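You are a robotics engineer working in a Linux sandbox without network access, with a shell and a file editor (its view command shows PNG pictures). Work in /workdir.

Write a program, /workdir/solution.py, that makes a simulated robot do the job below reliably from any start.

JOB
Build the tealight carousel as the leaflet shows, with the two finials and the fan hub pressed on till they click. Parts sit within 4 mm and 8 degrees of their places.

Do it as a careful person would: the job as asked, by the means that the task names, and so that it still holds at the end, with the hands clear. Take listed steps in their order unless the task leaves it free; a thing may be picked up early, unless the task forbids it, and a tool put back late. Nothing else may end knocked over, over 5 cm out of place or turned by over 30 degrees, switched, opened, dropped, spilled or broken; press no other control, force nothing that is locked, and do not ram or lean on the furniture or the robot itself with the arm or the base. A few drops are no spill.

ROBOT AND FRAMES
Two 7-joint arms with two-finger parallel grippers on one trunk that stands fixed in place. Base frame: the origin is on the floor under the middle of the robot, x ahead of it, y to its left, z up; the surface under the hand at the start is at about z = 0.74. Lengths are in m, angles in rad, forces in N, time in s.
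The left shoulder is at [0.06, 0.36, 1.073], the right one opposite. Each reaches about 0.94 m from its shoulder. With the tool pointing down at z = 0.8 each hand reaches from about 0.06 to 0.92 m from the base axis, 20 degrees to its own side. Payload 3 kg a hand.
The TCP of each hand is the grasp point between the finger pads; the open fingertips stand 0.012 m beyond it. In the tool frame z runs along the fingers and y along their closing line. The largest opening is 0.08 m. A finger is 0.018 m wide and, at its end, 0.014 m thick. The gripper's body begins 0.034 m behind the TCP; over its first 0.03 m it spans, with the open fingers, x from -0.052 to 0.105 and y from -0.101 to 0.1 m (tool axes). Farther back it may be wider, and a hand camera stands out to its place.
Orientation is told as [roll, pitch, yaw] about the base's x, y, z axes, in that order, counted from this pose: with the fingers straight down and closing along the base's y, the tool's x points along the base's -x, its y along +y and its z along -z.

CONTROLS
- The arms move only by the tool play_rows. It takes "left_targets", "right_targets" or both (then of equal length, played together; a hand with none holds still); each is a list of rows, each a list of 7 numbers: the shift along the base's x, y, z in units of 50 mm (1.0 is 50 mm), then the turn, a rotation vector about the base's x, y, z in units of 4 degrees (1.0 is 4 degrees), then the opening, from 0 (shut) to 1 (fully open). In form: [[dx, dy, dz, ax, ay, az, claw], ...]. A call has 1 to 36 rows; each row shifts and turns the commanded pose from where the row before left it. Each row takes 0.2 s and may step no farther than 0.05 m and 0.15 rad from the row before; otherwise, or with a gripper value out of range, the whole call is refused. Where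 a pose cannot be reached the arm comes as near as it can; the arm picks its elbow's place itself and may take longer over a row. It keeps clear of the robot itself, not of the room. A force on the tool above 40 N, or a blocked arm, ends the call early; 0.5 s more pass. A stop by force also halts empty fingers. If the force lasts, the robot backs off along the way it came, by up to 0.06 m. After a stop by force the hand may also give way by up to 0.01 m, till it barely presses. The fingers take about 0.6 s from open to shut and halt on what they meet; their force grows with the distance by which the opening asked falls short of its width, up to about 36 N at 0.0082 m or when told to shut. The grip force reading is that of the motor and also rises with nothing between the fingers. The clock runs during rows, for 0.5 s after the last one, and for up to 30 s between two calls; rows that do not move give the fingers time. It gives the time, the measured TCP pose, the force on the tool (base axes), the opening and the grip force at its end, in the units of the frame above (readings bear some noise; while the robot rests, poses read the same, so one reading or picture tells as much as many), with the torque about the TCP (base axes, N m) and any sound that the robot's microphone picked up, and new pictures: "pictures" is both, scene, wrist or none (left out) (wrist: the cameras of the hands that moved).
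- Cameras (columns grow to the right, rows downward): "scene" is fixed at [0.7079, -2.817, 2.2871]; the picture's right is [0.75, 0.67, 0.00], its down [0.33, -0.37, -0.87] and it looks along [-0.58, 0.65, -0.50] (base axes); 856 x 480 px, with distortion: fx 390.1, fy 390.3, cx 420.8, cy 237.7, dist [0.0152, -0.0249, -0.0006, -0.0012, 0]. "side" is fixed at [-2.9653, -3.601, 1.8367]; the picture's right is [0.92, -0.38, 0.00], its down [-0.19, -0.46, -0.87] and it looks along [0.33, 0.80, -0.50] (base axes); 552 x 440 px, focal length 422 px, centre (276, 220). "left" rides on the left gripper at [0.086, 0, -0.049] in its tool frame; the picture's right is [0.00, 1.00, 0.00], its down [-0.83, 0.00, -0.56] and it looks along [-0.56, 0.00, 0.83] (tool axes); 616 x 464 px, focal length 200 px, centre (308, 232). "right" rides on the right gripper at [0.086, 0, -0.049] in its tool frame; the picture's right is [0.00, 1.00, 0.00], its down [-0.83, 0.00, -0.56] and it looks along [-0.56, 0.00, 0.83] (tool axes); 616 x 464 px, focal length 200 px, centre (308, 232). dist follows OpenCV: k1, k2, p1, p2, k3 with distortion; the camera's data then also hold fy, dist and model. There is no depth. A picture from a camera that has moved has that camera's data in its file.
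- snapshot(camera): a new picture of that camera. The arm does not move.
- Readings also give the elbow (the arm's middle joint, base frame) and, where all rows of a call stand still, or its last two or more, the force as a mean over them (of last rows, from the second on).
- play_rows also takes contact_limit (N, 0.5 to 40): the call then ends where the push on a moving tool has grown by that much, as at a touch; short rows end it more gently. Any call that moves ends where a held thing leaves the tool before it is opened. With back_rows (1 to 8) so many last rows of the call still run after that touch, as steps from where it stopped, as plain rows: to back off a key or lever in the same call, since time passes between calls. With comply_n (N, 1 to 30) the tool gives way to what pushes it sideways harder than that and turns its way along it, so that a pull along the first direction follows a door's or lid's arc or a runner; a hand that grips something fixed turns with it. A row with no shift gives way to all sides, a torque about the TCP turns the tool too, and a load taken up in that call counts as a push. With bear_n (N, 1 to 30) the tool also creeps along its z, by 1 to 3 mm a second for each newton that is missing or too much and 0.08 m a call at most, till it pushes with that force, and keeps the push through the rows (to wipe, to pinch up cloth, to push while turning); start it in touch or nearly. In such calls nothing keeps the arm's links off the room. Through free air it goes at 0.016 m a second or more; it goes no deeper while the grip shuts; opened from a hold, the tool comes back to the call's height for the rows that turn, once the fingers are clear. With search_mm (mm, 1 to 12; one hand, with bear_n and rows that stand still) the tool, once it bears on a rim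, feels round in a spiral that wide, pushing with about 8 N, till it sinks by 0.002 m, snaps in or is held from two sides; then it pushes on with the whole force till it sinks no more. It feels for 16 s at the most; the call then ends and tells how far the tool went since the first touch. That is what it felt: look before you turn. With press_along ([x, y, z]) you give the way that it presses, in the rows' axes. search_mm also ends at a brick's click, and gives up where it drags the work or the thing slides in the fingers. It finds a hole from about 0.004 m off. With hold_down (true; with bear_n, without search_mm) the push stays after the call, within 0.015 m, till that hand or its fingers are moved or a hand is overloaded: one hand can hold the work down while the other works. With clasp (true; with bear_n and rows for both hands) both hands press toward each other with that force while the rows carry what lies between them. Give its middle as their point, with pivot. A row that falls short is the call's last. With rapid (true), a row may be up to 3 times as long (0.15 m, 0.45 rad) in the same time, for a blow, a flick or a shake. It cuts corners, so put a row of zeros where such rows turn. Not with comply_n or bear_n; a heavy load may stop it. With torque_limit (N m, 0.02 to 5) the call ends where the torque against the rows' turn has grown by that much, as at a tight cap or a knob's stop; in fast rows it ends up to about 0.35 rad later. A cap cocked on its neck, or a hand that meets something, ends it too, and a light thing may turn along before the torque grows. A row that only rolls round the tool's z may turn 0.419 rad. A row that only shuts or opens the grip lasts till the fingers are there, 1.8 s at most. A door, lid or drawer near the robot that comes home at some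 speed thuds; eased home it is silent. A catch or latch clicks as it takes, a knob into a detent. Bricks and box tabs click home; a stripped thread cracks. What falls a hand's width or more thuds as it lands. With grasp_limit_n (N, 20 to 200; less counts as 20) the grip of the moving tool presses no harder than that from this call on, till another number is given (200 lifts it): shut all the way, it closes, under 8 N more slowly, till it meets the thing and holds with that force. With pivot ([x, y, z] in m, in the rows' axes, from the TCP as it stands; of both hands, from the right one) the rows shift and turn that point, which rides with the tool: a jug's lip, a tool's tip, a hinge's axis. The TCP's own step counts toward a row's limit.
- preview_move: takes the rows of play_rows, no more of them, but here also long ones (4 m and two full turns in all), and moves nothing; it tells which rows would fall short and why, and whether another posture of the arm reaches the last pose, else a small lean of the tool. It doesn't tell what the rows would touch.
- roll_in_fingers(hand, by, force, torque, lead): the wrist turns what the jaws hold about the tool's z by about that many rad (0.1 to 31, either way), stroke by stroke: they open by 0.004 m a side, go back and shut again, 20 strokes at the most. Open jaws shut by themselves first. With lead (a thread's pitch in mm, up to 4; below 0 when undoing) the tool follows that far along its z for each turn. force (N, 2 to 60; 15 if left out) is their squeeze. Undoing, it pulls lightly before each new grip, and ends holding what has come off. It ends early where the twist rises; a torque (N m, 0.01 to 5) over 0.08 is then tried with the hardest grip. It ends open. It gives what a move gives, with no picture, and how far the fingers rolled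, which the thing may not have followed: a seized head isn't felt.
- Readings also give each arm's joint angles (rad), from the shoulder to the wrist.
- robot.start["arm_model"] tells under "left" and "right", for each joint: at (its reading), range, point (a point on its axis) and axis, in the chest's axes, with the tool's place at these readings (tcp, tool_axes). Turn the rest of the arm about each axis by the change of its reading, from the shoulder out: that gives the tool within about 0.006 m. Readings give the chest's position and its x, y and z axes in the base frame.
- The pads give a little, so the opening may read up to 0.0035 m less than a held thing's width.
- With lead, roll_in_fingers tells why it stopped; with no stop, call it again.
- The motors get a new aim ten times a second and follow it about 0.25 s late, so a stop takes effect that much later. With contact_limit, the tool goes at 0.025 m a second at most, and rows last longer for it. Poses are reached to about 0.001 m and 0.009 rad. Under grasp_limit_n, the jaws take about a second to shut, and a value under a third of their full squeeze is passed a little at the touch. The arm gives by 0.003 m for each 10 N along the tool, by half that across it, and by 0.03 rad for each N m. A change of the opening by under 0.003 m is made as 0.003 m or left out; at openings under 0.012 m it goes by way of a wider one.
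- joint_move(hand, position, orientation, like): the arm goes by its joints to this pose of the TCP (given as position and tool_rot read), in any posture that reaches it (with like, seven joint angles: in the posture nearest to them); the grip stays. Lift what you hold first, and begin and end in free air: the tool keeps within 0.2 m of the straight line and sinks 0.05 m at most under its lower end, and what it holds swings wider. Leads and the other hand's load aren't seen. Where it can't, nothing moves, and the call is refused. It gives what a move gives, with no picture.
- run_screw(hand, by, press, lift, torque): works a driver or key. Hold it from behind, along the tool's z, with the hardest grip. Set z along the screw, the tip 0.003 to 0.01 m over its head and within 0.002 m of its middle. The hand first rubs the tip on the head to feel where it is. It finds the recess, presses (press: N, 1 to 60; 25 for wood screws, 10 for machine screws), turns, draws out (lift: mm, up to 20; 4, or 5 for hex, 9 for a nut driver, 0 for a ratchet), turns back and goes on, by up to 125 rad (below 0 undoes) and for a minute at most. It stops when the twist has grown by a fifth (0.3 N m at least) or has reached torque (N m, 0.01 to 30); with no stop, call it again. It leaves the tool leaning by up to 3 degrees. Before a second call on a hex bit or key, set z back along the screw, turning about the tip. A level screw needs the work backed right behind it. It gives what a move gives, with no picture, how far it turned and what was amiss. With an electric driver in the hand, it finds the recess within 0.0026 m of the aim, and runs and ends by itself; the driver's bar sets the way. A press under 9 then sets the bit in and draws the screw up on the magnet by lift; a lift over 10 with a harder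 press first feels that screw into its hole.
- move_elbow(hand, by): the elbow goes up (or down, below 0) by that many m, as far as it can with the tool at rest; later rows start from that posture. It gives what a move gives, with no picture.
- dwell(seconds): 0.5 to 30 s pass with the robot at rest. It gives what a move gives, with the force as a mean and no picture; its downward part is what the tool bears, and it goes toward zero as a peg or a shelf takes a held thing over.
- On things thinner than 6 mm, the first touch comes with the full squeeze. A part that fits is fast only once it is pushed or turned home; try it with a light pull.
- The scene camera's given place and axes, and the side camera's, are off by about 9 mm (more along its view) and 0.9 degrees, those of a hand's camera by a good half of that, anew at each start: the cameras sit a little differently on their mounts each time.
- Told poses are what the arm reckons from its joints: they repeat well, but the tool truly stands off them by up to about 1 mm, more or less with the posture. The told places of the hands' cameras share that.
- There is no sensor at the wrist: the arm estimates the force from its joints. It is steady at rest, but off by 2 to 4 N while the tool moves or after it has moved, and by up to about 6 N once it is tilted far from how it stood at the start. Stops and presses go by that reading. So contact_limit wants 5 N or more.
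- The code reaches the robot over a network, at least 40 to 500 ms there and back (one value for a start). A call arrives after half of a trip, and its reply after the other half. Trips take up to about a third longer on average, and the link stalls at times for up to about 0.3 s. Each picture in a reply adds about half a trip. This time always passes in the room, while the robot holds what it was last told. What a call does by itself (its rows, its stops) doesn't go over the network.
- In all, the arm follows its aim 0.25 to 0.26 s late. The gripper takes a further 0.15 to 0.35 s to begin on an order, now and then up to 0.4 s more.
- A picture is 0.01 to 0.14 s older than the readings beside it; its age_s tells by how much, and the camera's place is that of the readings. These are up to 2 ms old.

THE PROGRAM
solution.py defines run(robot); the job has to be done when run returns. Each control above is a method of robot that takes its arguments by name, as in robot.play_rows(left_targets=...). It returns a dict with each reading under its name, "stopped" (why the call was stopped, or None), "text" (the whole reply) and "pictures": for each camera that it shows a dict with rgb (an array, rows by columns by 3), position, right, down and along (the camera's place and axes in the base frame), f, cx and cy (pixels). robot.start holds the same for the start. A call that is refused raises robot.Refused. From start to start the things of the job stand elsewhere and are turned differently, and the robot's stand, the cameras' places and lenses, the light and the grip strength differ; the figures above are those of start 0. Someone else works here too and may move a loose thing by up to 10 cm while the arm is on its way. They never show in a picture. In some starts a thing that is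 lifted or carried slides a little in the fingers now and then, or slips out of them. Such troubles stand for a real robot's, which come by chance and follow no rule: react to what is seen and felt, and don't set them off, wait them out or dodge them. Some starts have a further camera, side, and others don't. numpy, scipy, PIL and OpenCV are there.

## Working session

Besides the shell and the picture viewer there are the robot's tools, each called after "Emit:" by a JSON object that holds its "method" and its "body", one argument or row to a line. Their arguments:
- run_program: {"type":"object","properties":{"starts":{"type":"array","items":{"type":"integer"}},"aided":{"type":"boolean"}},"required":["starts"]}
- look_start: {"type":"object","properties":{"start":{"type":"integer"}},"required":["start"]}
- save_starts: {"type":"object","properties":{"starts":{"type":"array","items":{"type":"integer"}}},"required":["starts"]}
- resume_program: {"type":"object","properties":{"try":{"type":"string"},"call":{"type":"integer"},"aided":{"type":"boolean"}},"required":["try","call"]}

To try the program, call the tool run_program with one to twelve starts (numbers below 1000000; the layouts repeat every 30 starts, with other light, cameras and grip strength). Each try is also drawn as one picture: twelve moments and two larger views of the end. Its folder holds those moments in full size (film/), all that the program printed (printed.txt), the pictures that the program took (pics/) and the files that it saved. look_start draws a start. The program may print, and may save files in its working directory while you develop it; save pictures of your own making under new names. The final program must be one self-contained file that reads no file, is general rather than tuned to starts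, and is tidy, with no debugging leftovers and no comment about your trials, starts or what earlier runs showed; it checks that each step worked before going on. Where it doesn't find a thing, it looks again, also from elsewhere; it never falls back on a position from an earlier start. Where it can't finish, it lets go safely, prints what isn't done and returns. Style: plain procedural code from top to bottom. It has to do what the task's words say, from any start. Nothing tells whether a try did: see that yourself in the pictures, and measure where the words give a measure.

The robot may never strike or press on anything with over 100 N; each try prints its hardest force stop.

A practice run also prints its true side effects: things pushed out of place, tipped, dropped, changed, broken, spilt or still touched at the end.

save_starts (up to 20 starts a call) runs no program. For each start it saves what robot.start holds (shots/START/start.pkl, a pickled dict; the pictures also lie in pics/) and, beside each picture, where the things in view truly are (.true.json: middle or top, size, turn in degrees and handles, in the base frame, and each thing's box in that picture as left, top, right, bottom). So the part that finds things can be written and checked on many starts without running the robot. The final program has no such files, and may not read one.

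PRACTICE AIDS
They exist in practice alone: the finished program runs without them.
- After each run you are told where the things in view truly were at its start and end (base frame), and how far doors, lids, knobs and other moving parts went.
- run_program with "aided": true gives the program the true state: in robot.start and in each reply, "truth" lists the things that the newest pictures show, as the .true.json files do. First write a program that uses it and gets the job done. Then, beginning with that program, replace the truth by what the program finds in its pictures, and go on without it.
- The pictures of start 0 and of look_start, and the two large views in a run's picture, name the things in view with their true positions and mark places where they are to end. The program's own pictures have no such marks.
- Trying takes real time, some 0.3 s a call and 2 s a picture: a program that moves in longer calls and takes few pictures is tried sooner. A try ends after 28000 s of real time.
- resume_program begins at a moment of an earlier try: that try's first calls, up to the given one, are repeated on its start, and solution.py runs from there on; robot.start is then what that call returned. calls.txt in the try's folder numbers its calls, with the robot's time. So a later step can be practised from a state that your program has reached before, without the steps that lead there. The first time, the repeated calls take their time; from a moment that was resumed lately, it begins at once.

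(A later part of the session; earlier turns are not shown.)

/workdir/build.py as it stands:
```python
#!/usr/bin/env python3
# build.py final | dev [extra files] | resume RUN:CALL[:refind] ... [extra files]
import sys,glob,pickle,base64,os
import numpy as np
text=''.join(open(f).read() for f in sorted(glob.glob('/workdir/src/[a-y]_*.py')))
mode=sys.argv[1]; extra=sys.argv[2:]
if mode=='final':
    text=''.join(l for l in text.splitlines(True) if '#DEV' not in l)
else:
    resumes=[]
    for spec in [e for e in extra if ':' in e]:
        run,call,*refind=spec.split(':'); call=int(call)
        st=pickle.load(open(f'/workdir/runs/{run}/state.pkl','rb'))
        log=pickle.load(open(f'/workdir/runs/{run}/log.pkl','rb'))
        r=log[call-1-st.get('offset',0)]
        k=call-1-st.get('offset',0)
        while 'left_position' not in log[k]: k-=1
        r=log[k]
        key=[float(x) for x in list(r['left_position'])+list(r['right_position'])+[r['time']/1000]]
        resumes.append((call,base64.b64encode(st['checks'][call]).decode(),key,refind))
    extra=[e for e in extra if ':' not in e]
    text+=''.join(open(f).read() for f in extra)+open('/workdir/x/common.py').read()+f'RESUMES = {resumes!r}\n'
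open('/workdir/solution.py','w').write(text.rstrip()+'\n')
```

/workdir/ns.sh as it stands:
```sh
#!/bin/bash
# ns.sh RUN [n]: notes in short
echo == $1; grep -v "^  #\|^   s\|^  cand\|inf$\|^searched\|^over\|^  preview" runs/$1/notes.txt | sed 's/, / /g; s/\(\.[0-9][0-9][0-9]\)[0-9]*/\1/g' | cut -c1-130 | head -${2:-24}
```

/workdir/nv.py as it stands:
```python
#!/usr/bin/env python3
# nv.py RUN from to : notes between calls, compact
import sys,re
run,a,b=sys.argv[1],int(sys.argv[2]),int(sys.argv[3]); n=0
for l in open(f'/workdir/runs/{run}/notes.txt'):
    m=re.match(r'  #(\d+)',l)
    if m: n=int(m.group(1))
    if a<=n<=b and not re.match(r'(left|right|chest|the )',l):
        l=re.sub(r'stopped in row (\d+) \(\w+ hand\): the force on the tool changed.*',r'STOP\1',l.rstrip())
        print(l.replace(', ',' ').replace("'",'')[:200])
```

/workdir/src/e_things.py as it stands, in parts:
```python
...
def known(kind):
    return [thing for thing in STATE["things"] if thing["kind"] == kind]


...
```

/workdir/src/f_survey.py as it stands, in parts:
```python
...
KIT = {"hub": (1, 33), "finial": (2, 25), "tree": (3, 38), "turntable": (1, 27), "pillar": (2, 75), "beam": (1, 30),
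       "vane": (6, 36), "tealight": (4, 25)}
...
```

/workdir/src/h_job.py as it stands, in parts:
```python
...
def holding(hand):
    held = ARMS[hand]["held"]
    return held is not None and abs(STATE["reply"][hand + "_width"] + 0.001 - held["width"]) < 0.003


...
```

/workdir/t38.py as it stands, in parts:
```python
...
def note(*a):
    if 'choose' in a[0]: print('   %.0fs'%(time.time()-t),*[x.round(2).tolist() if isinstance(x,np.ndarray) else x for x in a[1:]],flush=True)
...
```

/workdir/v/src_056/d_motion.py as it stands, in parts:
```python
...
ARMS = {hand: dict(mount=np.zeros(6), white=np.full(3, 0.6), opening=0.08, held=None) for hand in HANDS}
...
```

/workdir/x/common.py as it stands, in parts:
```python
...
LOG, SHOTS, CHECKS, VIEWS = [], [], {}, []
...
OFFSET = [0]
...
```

```bash
cd /workdir && cat > x/drop2.py <<'EOF'


DROP = dict(dice=None, todo=None)
DROP_PLAN = {"tree": 2, "vane": 2}
def FAULT(robot, k):
    h = "left" if "left_targets" in k else "right"
    rows, held = k[h + "_targets"], ARMS[h]["held"]
    if DROP["dice"] is None:
        DROP["dice"] = np.random.default_rng(int(robot.start["pictures"]["left"]["rgb"].sum()) if robot.start.get("pictures") else 1)
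        DROP["todo"] = {(x, int(n)) for x, c in DROP_PLAN.items() for n in DROP["dice"].permutation(KIT[x][0])[:c]}
    if not held or len(rows) < 10 or len(k) > 2 or not holding(h):
        return None
    key = (held["kind"], sum(bool(t["host"]) for t in known(held["kind"])))
    if key not in DROP["todo"]:
        return None
    DROP["todo"].remove(key)
    n = int(DROP["dice"].integers(1, min(14, len(rows) - 3)))
    rows = [list(r) for r in rows[:n + 3]]
    for r in rows[n:]:
        r[6] = min(1.0, (held["width"] + 0.006) / 0.08)
    robot.play_rows(**{h + "_targets": rows}, pictures="none")
    r = dict(robot.play_rows(**{h + "_targets": [[0] * 6 + [0.0]] * 3}, pictures="none"))
    r["stopped"] = "forced drop"
    note("SAY dropped", held["kind"], "row", n, "at call", len(LOG) + OFFSET[0], np.round(r[h + "_position"], 3), r[h + "_width"])
    return r
EOF
./build.py dev x/drop2.py && rm -rf v/src_061 && cp -r src v/src_061
```

```text
(no output)
```

Emit:
{"method": "run_program", "body": {
  "starts": [209,210,211,212,213,214,215,216,217,218,219,220]
}}

```text
start 209: the program ran to its end; ended at 3731 s after 1745 calls; force stops 0; side effects: none; picture: runs/061_start209/film.png
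truly, at the start (base frame, m): carousel base middle [0.474, 0.044, 0.75], turned -88.0 degrees; carousel turntable middle [0.57, -0.265, 0.817], turned -90.0 degrees; green wooden tree middle [0.453, -0.2, 0.778], turned -90.0 degrees; green wooden tree middle [0.374, -0.357, 0.768], turned 10.0 degrees; green wooden tree middle [0.531, -0.379, 0.768], turned 125.0 degrees; turned pillar middle [0.6, -0.107, 0.808], turned -90.0 degrees; turned pillar middle [0.6, -0.163, 0.808], turned -90.0 degrees; cross beam middle [0.491, 0.281, 0.772], turned 3.0 degrees; fan vane middle [0.367, 0.371, 0.775], turned 93.0 degrees; fan vane middle [0.415, 0.373, 0.775], turned 93.0 degrees; fan vane middle [0.462, 0.375, 0.775], turned 93.0 degrees; fan vane middle [0.51, 0.378, 0.775], turned 93.0 degrees; fan vane middle [0.558, 0.38, 0.775], turned 93.0 degrees; fan vane middle [0.606, 0.382, 0.775], turned 93.0 degrees; cream tealight middle [0.354, 0.257, 0.766], turned -23.0 degrees; cream tealight middle [0.429, 0.198, 0.766], turned -141.0 degrees
truly, at the end (base frame, m): carousel base middle [0.483, 0.039, 0.75], turned -90.0 degrees; carousel turntable middle [0.57, -0.265, 0.817], turned -90.0 degrees; green wooden tree middle [0.453, -0.2, 0.778], turned -90.0 degrees; green wooden tree middle [0.374, -0.357, 0.768], turned 10.0 degrees; green wooden tree middle [0.531, -0.379, 0.768], turned 125.0 degrees; turned pillar middle [0.6, -0.107, 0.808], turned -90.0 degrees; turned pillar middle [0.6, -0.163, 0.808], turned -90.0 degrees; cross beam middle [0.491, 0.281, 0.772], turned 3.0 degrees; fan vane middle [0.367, 0.371, 0.775], turned 93.0 degrees; fan vane middle [0.415, 0.373, 0.775], turned 93.0 degrees; fan vane middle [0.463, 0.375, 0.775], turned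 93.0 degrees; fan vane middle [0.51, 0.378, 0.775], turned 93.0 degrees; fan vane middle [0.558, 0.38, 0.775], turned 93.0 degrees; fan vane middle [0.606, 0.382, 0.775], turned 93.0 degrees; cream tealight middle [0.533, 0.014, 0.768], turned -14.0 degrees; cream tealight middle [0.541, 0.085, 0.761], turned -140.0 degrees
Not done: tealight, turntable, tree, pillar, beam, finial, hub, vane

start 210: the program ran to its end; ended at 1554 s after 805 calls; force stops 0; side effects: none; picture: runs/061_start210/film.png
truly, at the start (base frame, m): carousel base middle [0.631, -0.041, 0.75], turned -84.0 degrees; carousel turntable middle [0.72, -0.365, 0.817], turned -90.0 degrees; green wooden tree middle [0.598, -0.479, 0.768], turned 2.0 degrees; green wooden tree middle [0.603, -0.353, 0.778], turned -90.0 degrees; green wooden tree middle [0.603, -0.406, 0.778], turned -90.0 degrees; turned pillar middle [0.75, -0.207, 0.808], turned -90.0 degrees; turned pillar middle [0.75, -0.263, 0.808], turned -90.0 degrees; cross beam middle [0.645, 0.204, 0.772], turned 1.0 degrees; fan vane middle [0.523, 0.297, 0.775], turned 91.0 degrees; fan vane middle [0.571, 0.298, 0.775], turned 91.0 degrees; fan vane middle [0.619, 0.299, 0.775], turned 91.0 degrees; fan vane middle [0.667, 0.3, 0.775], turned 91.0 degrees; fan vane middle [0.715, 0.301, 0.775], turned 91.0 degrees; fan vane middle [0.763, 0.302, 0.775], turned 91.0 degrees; cream tealight middle [0.521, 0.137, 0.766], turned -14.0 degrees; cream tealight middle [0.583, 0.136, 0.766], turned 160.0 degrees
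truly, at the end (base frame, m): carousel base middle [0.634, -0.037, 0.75], turned -86.0 degrees; carousel turntable middle [0.634, -0.037, 0.819], turned -86.0 degrees; green wooden tree middle [0.651, -0.063, 0.794], turned -10.0 degrees; green wooden tree middle [0.648, -0.01, 0.794], turned -56.0 degrees; green wooden tree middle [0.603, -0.039, 0.794], turned 65.0 degrees; turned pillar middle [0.628, 0.043, 0.81], turned -56.0 degrees; turned pillar middle [0.64, -0.117, 0.81], turned -85.0 degrees; cross beam middle [0.634, -0.037, 0.861], turned -86.0 degrees; fan vane middle [0.693, -0.068, 0.909], turned -27.0 degrees; fan vane middle [0.578, -0.074, 0.909], turned -147.0 degrees; fan vane middle [0.574, -0.007, 0.909], turned 153.0 degrees; fan vane middle [0.69, -0.001, 0.909], turned 33.0 degrees; fan vane middle [0.631, 0.029, 0.909], turned 93.0 degrees; fan vane middle [0.637, -0.104, 0.909], turned -87.0 degrees; cream tealight middle [0.687, 0.014, 0.761], turned -9.0 degrees; cream tealight middle [0.575, 0.006, 0.761], turned 150.0 degrees
The carousel is built.

start 211: the program ran to its end; ended at 898 s after 425 calls; force stops 0; side effects: none; picture: runs/061_start211/film.png
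truly, at the start (base frame, m): carousel base middle [0.694, 0.152, 0.75], turned -89.0 degrees; carousel turntable middle [0.72, -0.165, 0.817], turned -90.0 degrees; green wooden tree middle [0.603, -0.1, 0.778], turned -90.0 degrees; green wooden tree middle [0.603, -0.153, 0.778], turned -90.0 degrees; green wooden tree middle [0.553, -0.267, 0.768], turned -49.0 degrees; turned pillar middle [0.75, -0.007, 0.808], turned -90.0 degrees; turned pillar middle [0.75, -0.063, 0.808], turned -90.0 degrees; cross beam middle [0.638, 0.383, 0.772], turned 0.0 degrees; fan vane middle [0.518, 0.479, 0.775], turned 90.0 degrees; fan vane middle [0.566, 0.479, 0.775], turned 90.0 degrees; fan vane middle [0.614, 0.479, 0.775], turned 90.0 degrees; fan vane middle [0.662, 0.479, 0.775], turned 90.0 degrees; fan vane middle [0.71, 0.479, 0.775], turned 90.0 degrees; fan vane middle [0.758, 0.479, 0.775], turned 90.0 degrees; cream tealight middle [0.495, 0.353, 0.766], turned -175.0 degrees; cream tealight middle [0.607, 0.275, 0.759], turned 0.0 degrees
truly, at the end (base frame, m): carousel base middle [0.696, 0.153, 0.75], turned -91.0 degrees; carousel turntable middle [0.694, 0.153, 0.819], turned -92.0 degrees; green wooden tree middle [0.589, 0.039, 0.751], turned 79.0 degrees; green wooden tree middle [0.664, 0.153, 0.793], turned -62.0 degrees; green wooden tree middle [0.553, -0.193, 0.769], turned 113.0 degrees; turned pillar middle [0.75, -0.007, 0.808], turned -90.0 degrees; turned pillar middle [0.75, -0.063, 0.808], turned -90.0 degrees; cross beam middle [0.638, 0.383, 0.772], turned 0.0 degrees; fan vane middle [0.518, 0.479, 0.775], turned 90.0 degrees; fan vane middle [0.566, 0.479, 0.775], turned 90.0 degrees; fan vane middle [0.614, 0.479, 0.775],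 turned 90.0 degrees; fan vane middle [0.662, 0.479, 0.775], turned 90.0 degrees; fan vane middle [0.71, 0.479, 0.775], turned 90.0 degrees; fan vane middle [0.758, 0.479, 0.775], turned 90.0 degrees; cream tealight middle [0.754, 0.199, 0.761], turned -175.0 degrees; cream tealight middle [0.752, 0.106, 0.761], turned 90.0 degrees
Not done: tree, pillar, beam, finial, hub, vane

start 212: the program ran to its end; ended at 1976 s after 1046 calls; force stops 0; side effects: none; picture: runs/061_start212/film.png
truly, at the start (base frame, m): carousel base middle [0.514, 0.026, 0.75], turned -90.0 degrees; carousel turntable middle [0.57, -0.315, 0.817], turned -90.0 degrees; green wooden tree middle [0.453, -0.25, 0.778], turned -90.0 degrees; green wooden tree middle [0.503, -0.423, 0.768], turned -179.0 degrees; green wooden tree middle [0.42, -0.429, 0.768], turned -170.0 degrees; turned pillar middle [0.6, -0.157, 0.808], turned -90.0 degrees; turned pillar middle [0.6, -0.213, 0.808], turned -90.0 degrees; cross beam middle [0.488, 0.233, 0.772], turned 0.0 degrees; fan vane middle [0.416, 0.329, 0.775], turned 90.0 degrees; fan vane middle [0.464, 0.329, 0.775], turned 90.0 degrees; fan vane middle [0.512, 0.329, 0.775], turned 90.0 degrees; fan vane middle [0.56, 0.329, 0.775], turned 90.0 degrees; fan vane middle [0.608, 0.329, 0.775], turned 90.0 degrees; cream tealight middle [0.453, 0.172, 0.766], turned -90.0 degrees; cream tealight middle [0.523, 0.172, 0.766], turned -90.0 degrees; cream tealight middle [0.636, 0.168, 0.766], turned 111.0 degrees
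truly, at the end (base frame, m): carousel base middle [0.516, 0.029, 0.75], turned -93.0 degrees; carousel turntable middle [0.516, 0.029, 0.819], turned -94.0 degrees; green wooden tree middle [0.529, 0.001, 0.794], turned 158.0 degrees; green wooden tree middle [0.485, 0.031, 0.794], turned -61.0 degrees; green wooden tree middle [0.533, 0.054, 0.794], turned 57.0 degrees; turned pillar middle [0.512, -0.051, 0.81], turned -80.0 degrees; cross beam middle [0.516, 0.028, 0.861], turned -93.0 degrees; fan vane middle [0.513, -0.038, 0.909], turned -92.0 degrees; fan vane middle [0.572, -0.007, 0.909], turned -33.0 degrees; fan vane middle [0.575, 0.06, 0.909], turned 28.0 degrees; fan vane middle [0.519, 0.096, 0.909], turned 88.0 degrees; fan vane middle [0.46, 0.065, 0.909], turned 148.0 degrees; fan vane middle [0.457, -0.002, 0.909], turned -152.0 degrees; cream tealight middle [0.462, 0.078, 0.761], turned -172.0 degrees; cream tealight middle [0.57, -0.021, 0.761], turned -110.0 degrees; cream tealight middle [0.457, -0.017, 0.761], turned -124.0 degrees
The carousel is built.

start 213: the program ran to its end; ended at 2103 s after 1092 calls; force stops 0; side effects: none; picture: runs/061_start213/film.png
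truly, at the start (base frame, m): carousel base middle [0.623, -0.007, 0.75], turned -88.0 degrees; carousel turntable middle [0.681, -0.32, 0.817], turned -91.0 degrees; green wooden tree middle [0.565, -0.253, 0.778], turned -91.0 degrees; green wooden tree middle [0.542, -0.405, 0.768], turned -138.0 degrees; green wooden tree middle [0.618, -0.429, 0.768], turned -25.0 degrees; turned pillar middle [0.714, -0.162, 0.808], turned -91.0 degrees; turned pillar middle [0.713, -0.218, 0.808], turned -91.0 degrees; cross beam middle [0.588, 0.233, 0.772], turned 0.0 degrees; fan vane middle [0.468, 0.329, 0.775], turned 90.0 degrees; fan vane middle [0.516, 0.329, 0.775], turned 90.0 degrees; fan vane middle [0.564, 0.329, 0.775], turned 90.0 degrees; fan vane middle [0.612, 0.329, 0.775], turned 90.0 degrees; fan vane middle [0.66, 0.329, 0.775], turned 90.0 degrees; fan vane middle [0.708, 0.329, 0.775], turned 90.0 degrees; cream tealight middle [0.44, 0.16, 0.766], turned 93.0 degrees; cream tealight middle [0.447, 0.231, 0.766], turned 49.0 degrees
truly, at the end (base frame, m): carousel base middle [0.626, -0.008, 0.75], turned -88.0 degrees; carousel turntable middle [0.625, -0.009, 0.819], turned -87.0 degrees; green wooden tree middle [0.64, 0.019, 0.794], turned -58.0 degrees; green wooden tree middle [0.643, -0.035, 0.794], turned -15.0 degrees; green wooden tree middle [0.595, -0.01, 0.794], turned 83.0 degrees; turned pillar middle [0.629, -0.088, 0.81], turned -75.0 degrees; turned pillar middle [0.623, 0.072, 0.81], turned -85.0 degrees; cross beam middle [0.625, -0.008, 0.861], turned -88.0 degrees; fan vane middle [0.625, -0.076, 0.908], turned -89.0 degrees; fan vane middle [0.682, 0.025, 0.91], turned 31.0 degrees; fan vane middle [0.566, 0.023, 0.908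], turned 151.0 degrees; fan vane middle [0.683, -0.042, 0.909], turned -29.0 degrees; fan vane middle [0.623, 0.058, 0.909], turned 91.0 degrees; fan vane middle [0.567, -0.044, 0.908], turned -149.0 degrees; cream tealight middle [0.572, -0.059, 0.761], turned 81.0 degrees; cream tealight middle [0.682, 0.041, 0.761], turned 35.0 degrees
The carousel is built.

start 214: the program ran to its end; ended at 2155 s after 1023 calls; force stops 0; side effects: none; picture: runs/061_start214/film.png
truly, at the start (base frame, m): carousel base middle [0.648, -0.02, 0.75], turned -87.0 degrees; carousel turntable middle [0.679, -0.366, 0.817], turned -91.0 degrees; green wooden tree middle [0.563, -0.3, 0.778], turned -91.0 degrees; green wooden tree middle [0.562, -0.353, 0.778], turned -91.0 degrees; green wooden tree middle [0.562, -0.406, 0.778], turned -91.0 degrees; turned pillar middle [0.711, -0.208, 0.808], turned -91.0 degrees; turned pillar middle [0.71, -0.264, 0.808], turned -91.0 degrees; cross beam middle [0.588, 0.195, 0.772], turned 1.0 degrees; fan vane middle [0.465, 0.288, 0.775], turned 92.0 degrees; fan vane middle [0.514, 0.289, 0.775], turned 92.0 degrees; fan vane middle [0.561, 0.29, 0.775], turned 92.0 degrees; fan vane middle [0.609, 0.291, 0.775], turned 91.0 degrees; fan vane middle [0.657, 0.293, 0.775], turned 91.0 degrees; fan vane middle [0.705, 0.294, 0.775], turned 91.0 degrees; cream tealight middle [0.42, 0.147, 0.759], turned 90.0 degrees; cream tealight middle [0.555, 0.133, 0.766], turned -89.0 degrees
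truly, at the end (base frame, m): carousel base middle [0.65, -0.023, 0.75], turned -89.0 degrees; carousel turntable middle [0.65, -0.023, 0.819], turned -86.0 degrees; green wooden tree middle [0.663, 0.005, 0.794], turned 50.0 degrees; green wooden tree middle [0.619, -0.025, 0.794], turned 63.0 degrees; green wooden tree middle [0.667, -0.049, 0.794], turned -75.0 degrees; turned pillar middle [0.651, -0.103, 0.81], turned -78.0 degrees; turned pillar middle [0.648, 0.058, 0.81], turned -90.0 degrees; cross beam middle [0.649, -0.023, 0.861], turned -89.0 degrees; fan vane middle [0.648, 0.043, 0.909], turned 92.0 degrees; fan vane middle [0.709, -0.055, 0.909], turned -28.0 degrees; fan vane middle [0.707, 0.012, 0.909], turned 32.0 degrees; fan vane middle [0.652, -0.09, 0.908], turned -88.0 degrees; fan vane middle [0.593, -0.058, 0.909], turned -148.0 degrees; fan vane middle [0.591, 0.008, 0.909], turned 152.0 degrees; cream tealight middle [0.708, -0.069, 0.761], turned 32.0 degrees; cream tealight middle [0.706, 0.026, 0.761], turned -57.0 degrees
The carousel is built.

start 215: the program ran to its end; ended at 1989 s after 1056 calls; force stops 0; side effects: none; picture: runs/061_start215/film.png
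truly, at the start (base frame, m): carousel base middle [0.527, 0.151, 0.75], turned -85.0 degrees; carousel turntable middle [0.579, -0.17, 0.817], turned -91.0 degrees; green wooden tree middle [0.464, -0.103, 0.778], turned -91.0 degrees; green wooden tree middle [0.548, -0.275, 0.768], turned -88.0 degrees; green wooden tree middle [0.461, -0.209, 0.778], turned -91.0 degrees; turned pillar middle [0.612, -0.013, 0.808], turned -91.0 degrees; turned pillar middle [0.611, -0.069, 0.808], turned -91.0 degrees; cross beam middle [0.488, 0.383, 0.772], turned 0.0 degrees; fan vane middle [0.368, 0.479, 0.775], turned 90.0 degrees; fan vane middle [0.416, 0.479, 0.775], turned 90.0 degrees; fan vane middle [0.464, 0.479, 0.775], turned 90.0 degrees; fan vane middle [0.512, 0.479, 0.775], turned 90.0 degrees; fan vane middle [0.56, 0.479, 0.775], turned 90.0 degrees; fan vane middle [0.608, 0.479, 0.775], turned 90.0 degrees; cream tealight middle [0.32, 0.326, 0.759], turned -88.0 degrees; cream tealight middle [0.453, 0.322, 0.766], turned -90.0 degrees
truly, at the end (base frame, m): carousel base middle [0.526, 0.151, 0.75], turned -87.0 degrees; carousel turntable middle [0.526, 0.151, 0.819], turned -88.0 degrees; green wooden tree middle [0.54, 0.178, 0.794], turned 51.0 degrees; green wooden tree middle [0.542, 0.125, 0.794], turned 166.0 degrees; green wooden tree middle [0.495, 0.15, 0.794], turned 3.0 degrees; turned pillar middle [0.521, 0.231, 0.81], turned -81.0 degrees; turned pillar middle [0.531, 0.071, 0.81], turned -71.0 degrees; cross beam middle [0.526, 0.15, 0.861], turned -86.0 degrees; fan vane middle [0.53, 0.084, 0.909], turned -87.0 degrees; fan vane middle [0.586, 0.12, 0.909], turned -27.0 degrees; fan vane middle [0.47, 0.114, 0.909], turned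 -147.0 degrees; fan vane middle [0.522, 0.217, 0.909], turned 93.0 degrees; fan vane middle [0.466, 0.18, 0.909], turned 153.0 degrees; fan vane middle [0.582, 0.187, 0.909], turned 33.0 degrees; cream tealight middle [0.58, 0.201, 0.761], turned -90.0 degrees; cream tealight middle [0.467, 0.195, 0.761], turned -115.0 degrees
The carousel is built.

start 216: the program ran to its end; ended at 941 s after 419 calls; force stops 0; side effects: none; picture: runs/061_start216/film.png
truly, at the start (base frame, m): carousel base middle [0.519, 0.015, 0.75], turned -91.0 degrees; carousel turntable middle [0.57, -0.315, 0.817], turned -90.0 degrees; green wooden tree middle [0.453, -0.25, 0.778], turned -90.0 degrees; green wooden tree middle [0.453, -0.303, 0.778], turned -90.0 degrees; green wooden tree middle [0.508, -0.424, 0.768], turned 147.0 degrees; turned pillar middle [0.6, -0.157, 0.808], turned -90.0 degrees; turned pillar middle [0.6, -0.213, 0.808], turned -90.0 degrees; cross beam middle [0.493, 0.246, 0.772], turned -1.0 degrees; fan vane middle [0.375, 0.344, 0.775], turned 89.0 degrees; fan vane middle [0.423, 0.343, 0.775], turned 89.0 degrees; fan vane middle [0.471, 0.342, 0.775], turned 89.0 degrees; fan vane middle [0.519, 0.342, 0.775], turned 89.0 degrees; fan vane middle [0.567, 0.341, 0.775], turned 89.0 degrees; fan vane middle [0.615, 0.34, 0.775], turned 89.0 degrees; cream tealight middle [0.367, 0.181, 0.766], turned 24.0 degrees; cream tealight middle [0.45, 0.139, 0.759], turned 0.0 degrees
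truly, at the end (base frame, m): carousel base middle [0.519, 0.014, 0.75], turned -91.0 degrees; carousel turntable middle [0.517, 0.017, 0.819], turned -93.0 degrees; green wooden tree middle [0.487, 0.017, 0.793], turned 0.0 degrees; green wooden tree middle [0.55, -0.112, 0.751], turned 50.0 degrees; green wooden tree middle [0.535, 0.042, 0.794], turned -154.0 degrees; turned pillar middle [0.6, -0.157, 0.808], turned -90.0 degrees; turned pillar middle [0.6, -0.213, 0.808], turned -90.0 degrees; cross beam middle [0.493, 0.246, 0.772], turned -1.0 degrees; fan vane middle [0.375, 0.344, 0.775], turned 89.0 degrees; fan vane middle [0.423, 0.343, 0.775], turned 89.0 degrees; fan vane middle [0.471, 0.342, 0.775], turned 89.0 degrees; fan vane middle [0.519, 0.342, 0.775], turned 89.0 degrees; fan vane middle [0.567, 0.341, 0.775], turned 89.0 degrees; fan vane middle [0.615, 0.34, 0.775], turned 89.0 degrees; cream tealight middle [0.462, -0.033, 0.761], turned 9.0 degrees; cream tealight middle [0.575, -0.034, 0.761], turned -2.0 degrees
Not done: tree, pillar, beam, finial, hub, vane

start 217: the program ran to its end; ended at 1967 s after 991 calls; force stops 0; side effects: none; picture: runs/061_start217/film.png
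truly, at the start (base frame, m): carousel base middle [0.537, 0.119, 0.75], turned -93.0 degrees; carousel turntable middle [0.62, -0.215, 0.817], turned -90.0 degrees; green wooden tree middle [0.503, -0.15, 0.778], turned -90.0 degrees; green wooden tree middle [0.503, -0.203, 0.778], turned -90.0 degrees; green wooden tree middle [0.438, -0.307, 0.768], turned 45.0 degrees; turned pillar middle [0.65, -0.057, 0.808], turned -90.0 degrees; turned pillar middle [0.65, -0.113, 0.808], turned -90.0 degrees; cross beam middle [0.547, 0.362, 0.772], turned 6.0 degrees; fan vane middle [0.418, 0.445, 0.775], turned 96.0 degrees; fan vane middle [0.465, 0.45, 0.775], turned 96.0 degrees; fan vane middle [0.513, 0.455, 0.775], turned 96.0 degrees; fan vane middle [0.561, 0.46, 0.775], turned 96.0 degrees; fan vane middle [0.609, 0.465, 0.775], turned 96.0 degrees; fan vane middle [0.656, 0.47, 0.775], turned 96.0 degrees; cream tealight middle [0.457, 0.272, 0.766], turned 114.0 degrees; cream tealight middle [0.518, 0.298, 0.766], turned -84.0 degrees
truly, at the end (base frame, m): carousel base middle [0.538, 0.119, 0.75], turned -93.0 degrees; carousel turntable middle [0.538, 0.119, 0.819], turned -94.0 degrees; green wooden tree middle [0.555, 0.145, 0.794], turned 70.0 degrees; green wooden tree middle [0.551, 0.091, 0.794], turned -49.0 degrees; green wooden tree middle [0.507, 0.121, 0.794], turned 117.0 degrees; turned pillar middle [0.533, 0.039, 0.81], turned -78.0 degrees; turned pillar middle [0.542, 0.199, 0.81], turned -48.0 degrees; cross beam middle [0.538, 0.119, 0.861], turned -93.0 degrees; fan vane middle [0.532, 0.052, 0.909], turned -95.0 degrees; fan vane middle [0.477, 0.09, 0.909], turned -155.0 degrees; fan vane middle [0.544, 0.185, 0.909],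 turned 85.0 degrees; fan vane middle [0.592, 0.08, 0.909], turned -35.0 degrees; fan vane middle [0.483, 0.157, 0.909], turned 145.0 degrees; fan vane middle [0.598, 0.147, 0.909], turned 25.0 degrees; cream tealight middle [0.598, 0.163, 0.761], turned 109.0 degrees; cream tealight middle [0.478, 0.074, 0.761], turned -110.0 degrees
The carousel is built.

start 218: the program ran to its end; ended at 1791 s after 908 calls; force stops 0; side effects: none; picture: runs/061_start218/film.png
truly, at the start (base frame, m): carousel base middle [0.652, 0.105, 0.75], turned -89.0 degrees; carousel turntable middle [0.67, -0.215, 0.817], turned -90.0 degrees; green wooden tree middle [0.506, -0.302, 0.768], turned -93.0 degrees; green wooden tree middle [0.553, -0.203, 0.778], turned -90.0 degrees; green wooden tree middle [0.55, -0.326, 0.768], turned -147.0 degrees; turned pillar middle [0.7, -0.057, 0.808], turned -90.0 degrees; turned pillar middle [0.7, -0.113, 0.808], turned -90.0 degrees; cross beam middle [0.591, 0.349, 0.772], turned 1.0 degrees; fan vane middle [0.469, 0.442, 0.775], turned 91.0 degrees; fan vane middle [0.518, 0.443, 0.775], turned 91.0 degrees; fan vane middle [0.566, 0.444, 0.775], turned 91.0 degrees; fan vane middle [0.614, 0.445, 0.775], turned 91.0 degrees; fan vane middle [0.662, 0.446, 0.775], turned 91.0 degrees; fan vane middle [0.709, 0.447, 0.775], turned 91.0 degrees; cream tealight middle [0.461, 0.276, 0.766], turned 36.0 degrees; cream tealight middle [0.558, 0.287, 0.766], turned -89.0 degrees
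truly, at the end (base frame, m): carousel base middle [0.653, 0.105, 0.75], turned -89.0 degrees; carousel turntable middle [0.653, 0.105, 0.819], turned -92.0 degrees; green wooden tree middle [0.669, 0.131, 0.794], turned -167.0 degrees; green wooden tree middle [0.667, 0.078, 0.794], turned 22.0 degrees; green wooden tree middle [0.622, 0.106, 0.794], turned -42.0 degrees; turned pillar middle [0.652, 0.185, 0.81], turned -58.0 degrees; turned pillar middle [0.654, 0.025, 0.81], turned -75.0 degrees; cross beam middle [0.653, 0.105, 0.861], turned -90.0 degrees; fan vane middle [0.595, 0.072, 0.909], turned -150.0 degrees; fan vane middle [0.71, 0.072, 0.909], turned -30.0 degrees; fan vane middle [0.71, 0.138, 0.909], turned 30.0 degrees; fan vane middle [0.595, 0.139, 0.909], turned 150.0 degrees; fan vane middle [0.653, 0.172, 0.909], turned 90.0 degrees; fan vane middle [0.652, 0.038, 0.909], turned -90.0 degrees; cream tealight middle [0.71, 0.153, 0.761], turned 37.0 degrees; cream tealight middle [0.71, 0.057, 0.761], turned -89.0 degrees
The carousel is built.

start 219: the program ran to its end; ended at 1537 s after 857 calls; force stops 0; side effects: none; picture: runs/061_start219/film.png
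truly, at the start (base frame, m): carousel base middle [0.529, 0.051, 0.75], turned -94.0 degrees; carousel turntable middle [0.62, -0.265, 0.817], turned -90.0 degrees; green wooden tree middle [0.503, -0.2, 0.778], turned -90.0 degrees; green wooden tree middle [0.476, -0.354, 0.768], turned 41.0 degrees; green wooden tree middle [0.503, -0.306, 0.778], turned -90.0 degrees; turned pillar middle [0.65, -0.107, 0.808], turned -90.0 degrees; turned pillar middle [0.65, -0.163, 0.808], turned -90.0 degrees; cross beam middle [0.538, 0.283, 0.772], turned 0.0 degrees; fan vane middle [0.418, 0.379, 0.775], turned 90.0 degrees; fan vane middle [0.466, 0.379, 0.775], turned 90.0 degrees; fan vane middle [0.514, 0.379, 0.775], turned 90.0 degrees; fan vane middle [0.562, 0.379, 0.775], turned 90.0 degrees; fan vane middle [0.61, 0.379, 0.775], turned 90.0 degrees; fan vane middle [0.658, 0.379, 0.775], turned 90.0 degrees; cream tealight middle [0.44, 0.208, 0.766], turned 104.0 degrees; cream tealight middle [0.515, 0.186, 0.759], turned -7.0 degrees
truly, at the end (base frame, m): carousel base middle [0.529, 0.051, 0.75], turned -95.0 degrees; carousel turntable middle [0.529, 0.051, 0.819], turned -93.0 degrees; green wooden tree middle [0.544, 0.023, 0.794], turned 175.0 degrees; green wooden tree middle [0.546, 0.077, 0.794], turned 102.0 degrees; green wooden tree middle [0.498, 0.052, 0.794], turned 58.0 degrees; turned pillar middle [0.523, -0.029, 0.81], turned -79.0 degrees; turned pillar middle [0.536, 0.131, 0.81], turned -39.0 degrees; cross beam middle [0.529, 0.051, 0.861], turned -94.0 degrees; fan vane middle [0.524, -0.016, 0.909], turned -95.0 degrees; fan vane middle [0.535, 0.117, 0.909], turned 85.0 degrees; fan vane middle [0.59, 0.079, 0.909], turned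 25.0 degrees; fan vane middle [0.584, 0.013, 0.909], turned -35.0 degrees; fan vane middle [0.474, 0.088, 0.909], turned 145.0 degrees; fan vane middle [0.469, 0.022, 0.909], turned -155.0 degrees; cream tealight middle [0.477, 0.102, 0.761], turned 86.0 degrees; cream tealight middle [0.59, 0.094, 0.761], turned -20.0 degrees
The carousel is built.

start 220: the program ran to its end; ended at 2157 s after 1050 calls; force stops 0; side effects: none; picture: runs/061_start220/film.png
truly, at the start (base frame, m): carousel base middle [0.428, 0.109, 0.75], turned -81.0 degrees; carousel turntable middle [0.52, -0.215, 0.817], turned -90.0 degrees; green wooden tree middle [0.339, -0.319, 0.768], turned 128.0 degrees; green wooden tree middle [0.403, -0.203, 0.778], turned -90.0 degrees; green wooden tree middle [0.403, -0.256, 0.778], turned -90.0 degrees; turned pillar middle [0.55, -0.057, 0.808], turned -90.0 degrees; turned pillar middle [0.55, -0.113, 0.808], turned -90.0 degrees; cross beam middle [0.437, 0.335, 0.772], turned 0.0 degrees; fan vane middle [0.316, 0.43, 0.775], turned 90.0 degrees; fan vane middle [0.364, 0.43, 0.775], turned 90.0 degrees; fan vane middle [0.412, 0.431, 0.775], turned 90.0 degrees; fan vane middle [0.46, 0.431, 0.775], turned 90.0 degrees; fan vane middle [0.508, 0.431, 0.775], turned 90.0 degrees; fan vane middle [0.556, 0.431, 0.775], turned 90.0 degrees; cream tealight middle [0.269, 0.342, 0.759], turned 93.0 degrees; cream tealight middle [0.402, 0.274, 0.766], turned -90.0 degrees
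truly, at the end (base frame, m): carousel base middle [0.429, 0.109, 0.75], turned -81.0 degrees; carousel turntable middle [0.428, 0.109, 0.819], turned -81.0 degrees; green wooden tree middle [0.398, 0.104, 0.794], turned -119.0 degrees; green wooden tree middle [0.439, 0.138, 0.794], turned -67.0 degrees; green wooden tree middle [0.448, 0.085, 0.794], turned 164.0 degrees; turned pillar middle [0.441, 0.03, 0.81], turned -81.0 degrees; turned pillar middle [0.417, 0.188, 0.81], turned -36.0 degrees; cross beam middle [0.429, 0.109, 0.861], turned -81.0 degrees; fan vane middle [0.48, 0.152, 0.909], turned 40.0 degrees; fan vane middle [0.439, 0.043, 0.909], turned -80.0 degrees; fan vane middle [0.365, 0.133, 0.909], turned 160.0 degrees; fan vane middle [0.417, 0.175, 0.909], turned 100.0 degrees; fan vane middle [0.503, 0.148, 0.767], turned -145.0 degrees; fan vane middle [0.377, 0.067, 0.909], turned -140.0 degrees; cream tealight middle [0.365, 0.147, 0.761], turned 17.0 degrees; cream tealight middle [0.478, 0.164, 0.761], turned -98.0 degrees
Not done: vane
```

```bash
cd /workdir; for s in 209 211 216 220; do echo == $s; grep "SAY" runs/061_start$s/notes.txt | cut -c1-90 | head -24; done; ./ns.sh 061_start209 90 | tail -75
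```

```text
== 209
SAY setback tealight at call 243 
SAY setback tealight at call 298 
SAY setback tealight at call 353 
SAY setback tealight at call 407 
SAY setback tealight at call 514 
SAY setback tealight at call 568 
SAY setback tealight at call 676 
SAY setback tealight at call 781 
SAY setback tealight at call 883 
SAY setback tealight at call 960 
SAY setback tealight at call 1067 
SAY setback tealight at call 1173 
SAY setback tealight at call 1279 
SAY setback tealight at call 1383 
SAY setback tealight at call 1437 
SAY setback tealight at call 1516 
SAY setback tealight at call 1625 
SAY setback tealight at call 1731 
== 211
SAY setback tealight at call 167 shunt
SAY dropped tree row 6 at call 250 [0.565, -0.162, 0.872] 0.0
SAY setback tree at call 253 
SAY dropped tree row 6 at call 309 [0.646, -0.049, 0.888] 0.0
SAY setback tree at call 312 
SAY slide tree at call 335 [-0.013, 0.05, 0.0]
SAY slide tree at call 358 [-0.065, 0.065, 0.0]
SAY slide tree at call 381 [-0.013, -0.05, 0.0]
SAY slide tree at call 407 [-0.024, 0.089, 0.0]
== 216
SAY setback tealight at call 167 shunt
SAY dropped tree row 6 at call 277 [0.444, -0.199, 0.872] 0.0
SAY setback tree at call 280 
SAY dropped tree row 4 at call 335 [0.453, -0.144, 0.822] 0.0
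SAY setback tree at call 338 shunt
SAY slide tree at call 361 [0.052, 0.0, 0.0]
== 220
SAY setback tealight at call 130 
SAY setback tealight at call 188 shunt
SAY unfold left at call 204 [-2.24, 0.7, 2.36, 3.03, -0.7, 0.78, 2.08]
SAY dropped tree row 7 at call 303 [0.402, -0.188, 0.934] 0.0
SAY setback tree at call 306 
SAY dropped tree row 2 at call 359 [0.403, -0.255, 0.86] 0.0
SAY setback tree at call 362 
SAY slide tree at call 383 [0.089, -0.024, 0.0]
SAY setback tree at call 420 shunt
SAY setback tree at call 455 shunt
SAY unfold left at call 737 [-1.8, 0.31, 2.38, 2.66, -0.32, 0.71, 0.49]
SAY dropped vane row 11 at call 783 [0.509, 0.336, 0.969] 0.0
SAY setback vane at call 786 
SAY setback vane at call 819 shunt
SAY dropped vane row 2 at call 917 [0.325, -0.036, 0.885] 0.0
SAY setback vane at call 920 
SAY setback vane at call 978 
inspect tealight 0.76 [0.1 0.3 -0.7 0.2 0.1 -0.0]
locate base 2 0.95 [0.2 0.3 -0.8 0.0 0.0 0.2] [0.474 0.043 0.759] tilt 0.0
inspect tealight 0.79 [5.6 0.1 -11.0 -0.3 24.0 0.1]
locate base 3 0.91 [0.0 0.1 0.1 0.0 0.0 -0.0] [0.474 0.043 0.759] tilt 0.0
inserted tealight [1.480 1.602 14.562]
felt [6.480 4.902 10.762]
locate base 4 0.96 [5.2 -2.0 0.2 0.0 0.0 0.1] [0.479 0.041 0.76] tilt 0.0
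inspect tealight 0.8 [1.3 0.6 9.3 -1.4 0.3 0.7]
locate base 2 0.36 [-1.6 -1.5 0.7 0.0 0.0 4.8] [0.472 0.042 0.760] tilt 0.0
inspect tealight 0.73 [-0.1 0.2 0.1 -0.3 -0.4 0.1]
locate base 3 0.35 [-0.1 0.2 0.2 0.0 0.0 0.0] [0.472 0.042 0.760] tilt 0.0
inserted tealight [0.382 -0.122 7.319]
felt [2.282 5.878 0.719]
locate tealight 1 0.5 [3.6 3.5 0.3 0.0 0.0 0.0] [0.424 -0.008 0.753] tilt 0.0
CHECKPOINT 148 tealight real 231
choose tealight roll 0 1.55 left [0.353 0.256 0.78 -60.0 0.0 0.0] [0.41 0.084 0.775 -83.304 0.0 0.0] tilt 0
locate tealight 2 0.69 [0.6 0.7 -0.0 0.0 0.0 0.0] [0.353 0.257 0.758] tilt 0.0
inspect tealight 0.89 [0.3 0.3 -1.0 -0.0 0.1 -0.0]
locate base 2 0.72 [8.4 -3.6 -0.9 0.0 0.0 3.9] [0.480 0.039 0.759] tilt 0.0
inspect tealight 0.85 [-0.1 -0.1 -0.2 0.2 -0.9 -0.0]
locate base 3 0.67 [0.0 -0.1 0.1 0.0 0.0 0.0] [0.480 0.038 0.759] tilt 0.0
inserted tealight [0.387 -0.043 8.942]
felt [4.087 -0.143 8.942]
inspect tealight 0.88 [0.5 0.4 -0.1 -0.1 0.7 -0.0]
locate base 2 0.69 [-0.0 0.0 -0.1 0.0 0.0 0.1] [0.480 0.038 0.759] tilt 0.0
inspect tealight 0.85 [-0.1 -0.3 -0.2 0.5 -0.7 -0.0]
locate base 3 0.65 [0.0 -0.0 0.1 0.0 0.0 -0.1] [0.480 0.038 0.759] tilt 0.0
inserted tealight [-0.199 -0.198 9.501]
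felt [3.200 -0.098 9.301]
inspect tealight 0.89 [0.4 0.3 0.2 -0.3 0.8 -0.0]
locate base 2 0.69 [0.0 -0.1 -0.1 0.0 0.0 0.0] [0.480 0.038 0.759] tilt 0.0
inspect tealight 0.88 [-0.1 -0.1 -0.2 0.5 -0.6 -0.0]
locate base 3 0.64 [0.0 -0.0 0.1 0.0 0.0 -0.1] [0.480 0.038 0.759] tilt 0.0
inserted tealight [0.295 0.629 9.306]
felt [3.595 0.829 9.406]
inspect tealight 0.94 [-0.2 -0.2 0.5 -0.1 0.4 0.0]
SAY setback tealight at call 243 
CHECKPOINT 255 tealight real 355
choose tealight roll 0 1.56 left [0.353 0.256 0.78 -75.0 0.0 0.0] [0.546 0.002 0.774 -79.413 0.0 0.0] tilt 0
locate tealight 2 0.8 [0.3 0.5 -0.9 0.0 0.0 0.0] [0.353 0.256 0.757] tilt 0.0
inspect tealight 0.69 [-0.0 0.7 -1.4 -1.1 -0.3 -0.0]
locate base 2 0.76 [-0.4 0.1 0.1 0.0 0.0 -1.4] [0.480 0.038 0.759] tilt 0.0
inspect tealight 0.74 [-0.1 -0.2 -0.4 0.9 -0.8 0.0]
locate base 3 0.76 [0.0 0.0 0.1 0.0 0.0 -0.1] [0.480 0.038 0.76] tilt 0.0
inserted tealight [0.665 -0.513 8.096]
felt [3.865 -0.013 8.096]
SAY setback tealight at call 298 
CHECKPOINT 313 tealight real 415
choose tealight roll 0 0.99 right [0.514 0.002 0.782 90.0 0.0 0.0] [0.545 0.0 0.775 84.146 0.0 0.0] tilt 0
locate tealight 2 0.76 [0.0 -0.2 0.7 0.0 0.0 0.0] [0.514 0.002 0.761] tilt 0.0
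inspect tealight 0.87 [0.1 -0.1 -0.1 0.2 -0.4 0.0]
locate base 2 0.77 [0.3 -0.3 0.0 0.0 0.0 1.8] [0.480 0.038 0.760] tilt 0.0
inspect tealight 0.83 [0.5 0.5 0.4 -0.0 2.1 -0.0]
locate base 3 0.74 [0.0 0.1 0.2 0.0 0.0 -0.1] [0.480 0.038 0.760] tilt 0.0
inserted tealight [0.931 0.779 7.557]
felt [4.331 0.579 7.357]
SAY setback tealight at call 353 
CHECKPOINT 368 tealight real 470
choose tealight roll 0 0.97 left [0.497 0.021 0.783 -90.0 0.0 0.0] [0.546 0.002 0.775 -79.136 0.0 0.0] tilt 0
locate tealight 2 0.72 [0.1 0.4 0.4 0.0 0.0 0.0] [0.497 0.021 0.761] tilt 0.0
inspect tealight 0.68 [-0.0 0.7 -0.0 -0.8 -0.1 -0.0]
locate base 2 0.76 [0.2 0.2 -0.2 0.0 0.0 -1.7] [0.481 0.038 0.76] tilt 0.0
inspect tealight 0.73 [-0.2 -0.3 -0.3 0.6 -0.9 0.0]
locate base 3 0.76 [-0.1 -0.0 -0.2 0.0 0.0 -0.0] [0.481 0.038 0.759] tilt 0.0
inserted tealight [0.853 -0.199 8.541]
felt [4.353 0.800 8.341]
SAY setback tealight at call 407 
CHECKPOINT 420 tealight real 517
choose tealight roll 0 0.97 left [0.461 0.054 0.782 -75.0 0.0 0.0] [0.545 0.0 0.774 -80.858 0.0 0.0] tilt 0
locate tealight 2 0.69 [0.2 0.5 0.6 0.0 0.0 0.0] [0.461 0.054 0.761] tilt 0.0
inspect tealight 0.6 [0.2 0.3 0.4 0.1 0.7 -0.1]
locate base 2 0.76 [0.2 -0.1 0.2 0.0 0.0 0.1] [0.481 0.038 0.760] tilt 0.0
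inspect tealight 0.75 [-0.3 0.1 -0.5 0.0 -1.4 0.0]
locate base 3 0.76 [-0.0 -0.1 -0.1 0.0 0.0 0.0] [0.481 0.038 0.76] tilt 0.0
inserted tealight [0.506 -0.977 8.457]
```

```bash
cd /workdir && ./nv.py 061_start209 103 147 | grep -v "^choose\|cand\|shown" | cut -c1-190 | grep -v " p l 2  " | head -60
```

```text
locate tealight 2 0.74 [0.2 0.3 0.1 0.0 0.0 0.0] [0.5631 0.2078 0.7582] tilt 0.0
  #105 p l 5  t=183.3 [0.5631 0.2076 0.8095] [0.2 0.1 -59.9] F [1.0 0.8 -0.6] w 0.0503 0.0
  #106 p l 6 {contact_limit: 7} t=185.2 [0.5633 0.2077 0.78] [0.2 0.1 -59.8] F [0.9 -1.2 0.5] w 0.0503 0.0
  #108 p l 4  t=188.5 [0.5626 0.2077 0.7951] [0.2 0.1 -59.8] F [0.3 0.7 -1.2] w 0.0363 30.4
  #110 p l 13  t=191.9 [0.4586 -0.045 0.8174] [0.0 -0.2 -88.4] F [-2.0 0.1 -0.8] w 0.0363 30.0
  #113 p l 6  t=195.0 [0.4177 -0.0059 0.8121] [0.0 -0.2 -88.4] F [-0.3 1.8 0.1] w 0.0363 29.9
inspect tealight 0.76 [0.1 0.3 -0.7 0.2 0.1 -0.0]
locate base 2 0.95 [0.2 0.3 -0.8 0.0 0.0 0.2] [0.474 0.0438 0.7597] tilt 0.0
  #116 p l 6  t=198.1 [0.4183 -0.0068 0.7878] [0.0 -0.2 -88.4] F [0.7 2.2 -0.5] w 0.0363 29.8
inspect tealight 0.79 [5.6 0.1 -11.0 -0.3 24.0 0.1]
locate base 3 0.91 [0.0 0.1 0.1 0.0 0.0 -0.0] [0.474 0.0438 0.7598] tilt 0.0
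  #118 p l 5  t=201.6 [0.4189 -0.0056 0.7788] [0.1 -23.7 -88.1] F [-0.9 5.3 12.3] w 0.0363 29.5
over [1.1 1.9 14.5 0.5 -0.2 0.1]
  #119 p l 18 {bear_n: 10 press_along: [0 0 -1]} t=205.8 [0.4193 -0.0059 0.7789] [0.3 -23.8 -88.1] F [-0.6 4.9 9.5] w 0.0363 29.9
inserted tealight [1.4802 1.6023 14.5624]
  #120 p l 10 {bear_n: 10 press_along: [0 0 -1] search_mm: 3} t=222.6 [0.4243 -0.0026 0.7751] [-0.5 -23.6 -89.1] F [-2.8 3.4 9.6] w 0.0363 30.1  {the left tool went since the first touch: [0
felt [6.4802 4.9023 10.7624]
  #121 p l 6  t=224.5 [0.4242 -0.0041 0.794] [-0.5 -23.6 -88.6] F [0.6 -2.8 -2.2] w 0.0363 30.0
  #123 p l 30  t=231.3 [0.4923 0.0299 0.9159] [0.2 -0.3 142.9] F [0.4 0.2 -1.3] w 0.0363 29.8
  #126 p l 16  t=236.5 [0.489 0.0632 0.9159] [-0.2 -0.2 -127.8] F [-1.0 -1.0 0.4] w 0.0363 29.8
  #129 p l 16  t=241.6 [0.4555 0.0588 0.9158] [0.0 -0.1 -37.6] F [-0.7 0.1 -1.4] w 0.0363 30.0
  #132 p l 16  t=246.7 [0.4601 0.025 0.9157] [0.1 0.2 52.4] F [0.3 -1.9 -0.8] w 0.0363 29.9
locate base 4 0.96 [5.2 -2.0 0.2 0.0 0.0 0.1] [0.4792 0.0418 0.76] tilt 0.0
  #135 p l 29  t=254.7 [0.458 -0.0278 0.8198] [-0.3 -24.4 -87.8] F [-1.1 1.3 -1.1] w 0.0363 29.4
  #138 p l 6  t=257.8 [0.4173 -0.0067 0.8014] [0.0 -24.1 -88.3] F [-0.2 -1.9 -1.4] w 0.0363 29.8
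inspect tealight 0.8 [1.3 0.6 9.3 -1.4 0.3 0.7]
locate base 2 0.36 [-1.6 -1.5 0.7 0.0 0.0 4.8] [0.4725 0.0424 0.7605] tilt 0.0
  #141 p l 5  t=261.4 [0.4206 -0.0108 0.7882] [-1.8 -24.4 -82.5] F [-0.9 -2.9 -1.4] w 0.0363 29.9
inspect tealight 0.73 [-0.1 0.2 0.1 -0.3 -0.4 0.1]
locate base 3 0.35 [-0.1 0.2 0.2 0.0 0.0 0.0] [0.4724 0.0426 0.7607] tilt 0.0
over [-0.0 -0.3 9.9 0.1 0.1 0.0]
  #144 p l 18 {bear_n: 10 press_along: [0 0 -1]} t=267.8 [0.4206 -0.0107 0.7816] [-2.4 -24.0 -82.2] F [1.5 3.1 8.7] w 0.0363 29.8
inserted tealight [0.3826 -0.122 7.3193]
  #145 p l 10 {bear_n: 10 press_along: [0 0 -1] search_mm: 3} t=284.6 [0.4225 -0.0047 0.775] [-0.6 -24.8 -84.4] F [-2.1 4.8 6.8] w 0.0363 29.7  {the left tool went since the first touch: [0.
felt [2.2826 5.878 0.7193]
  #147 p l 6  t=288.7 [0.4223 -0.0063 0.8067] [-1.2 -25.2 -83.3] F [0.5 -0.6 -1.0] w 0.0503 0.0
```

```bash
cd /workdir && python3 rv.py 061_start209 113-143 330 4; grep "spin" runs/061_start2*/notes.txt | awk '{print $3}' | sort -n | awk '{a[NR]=$1} END{print NR,a[1],a[int(NR*.02)+1],a[int(NR*.1)],a[int(NR*.5)]}'
```

```text
328 0.56 0.72 0.81 0.91
```

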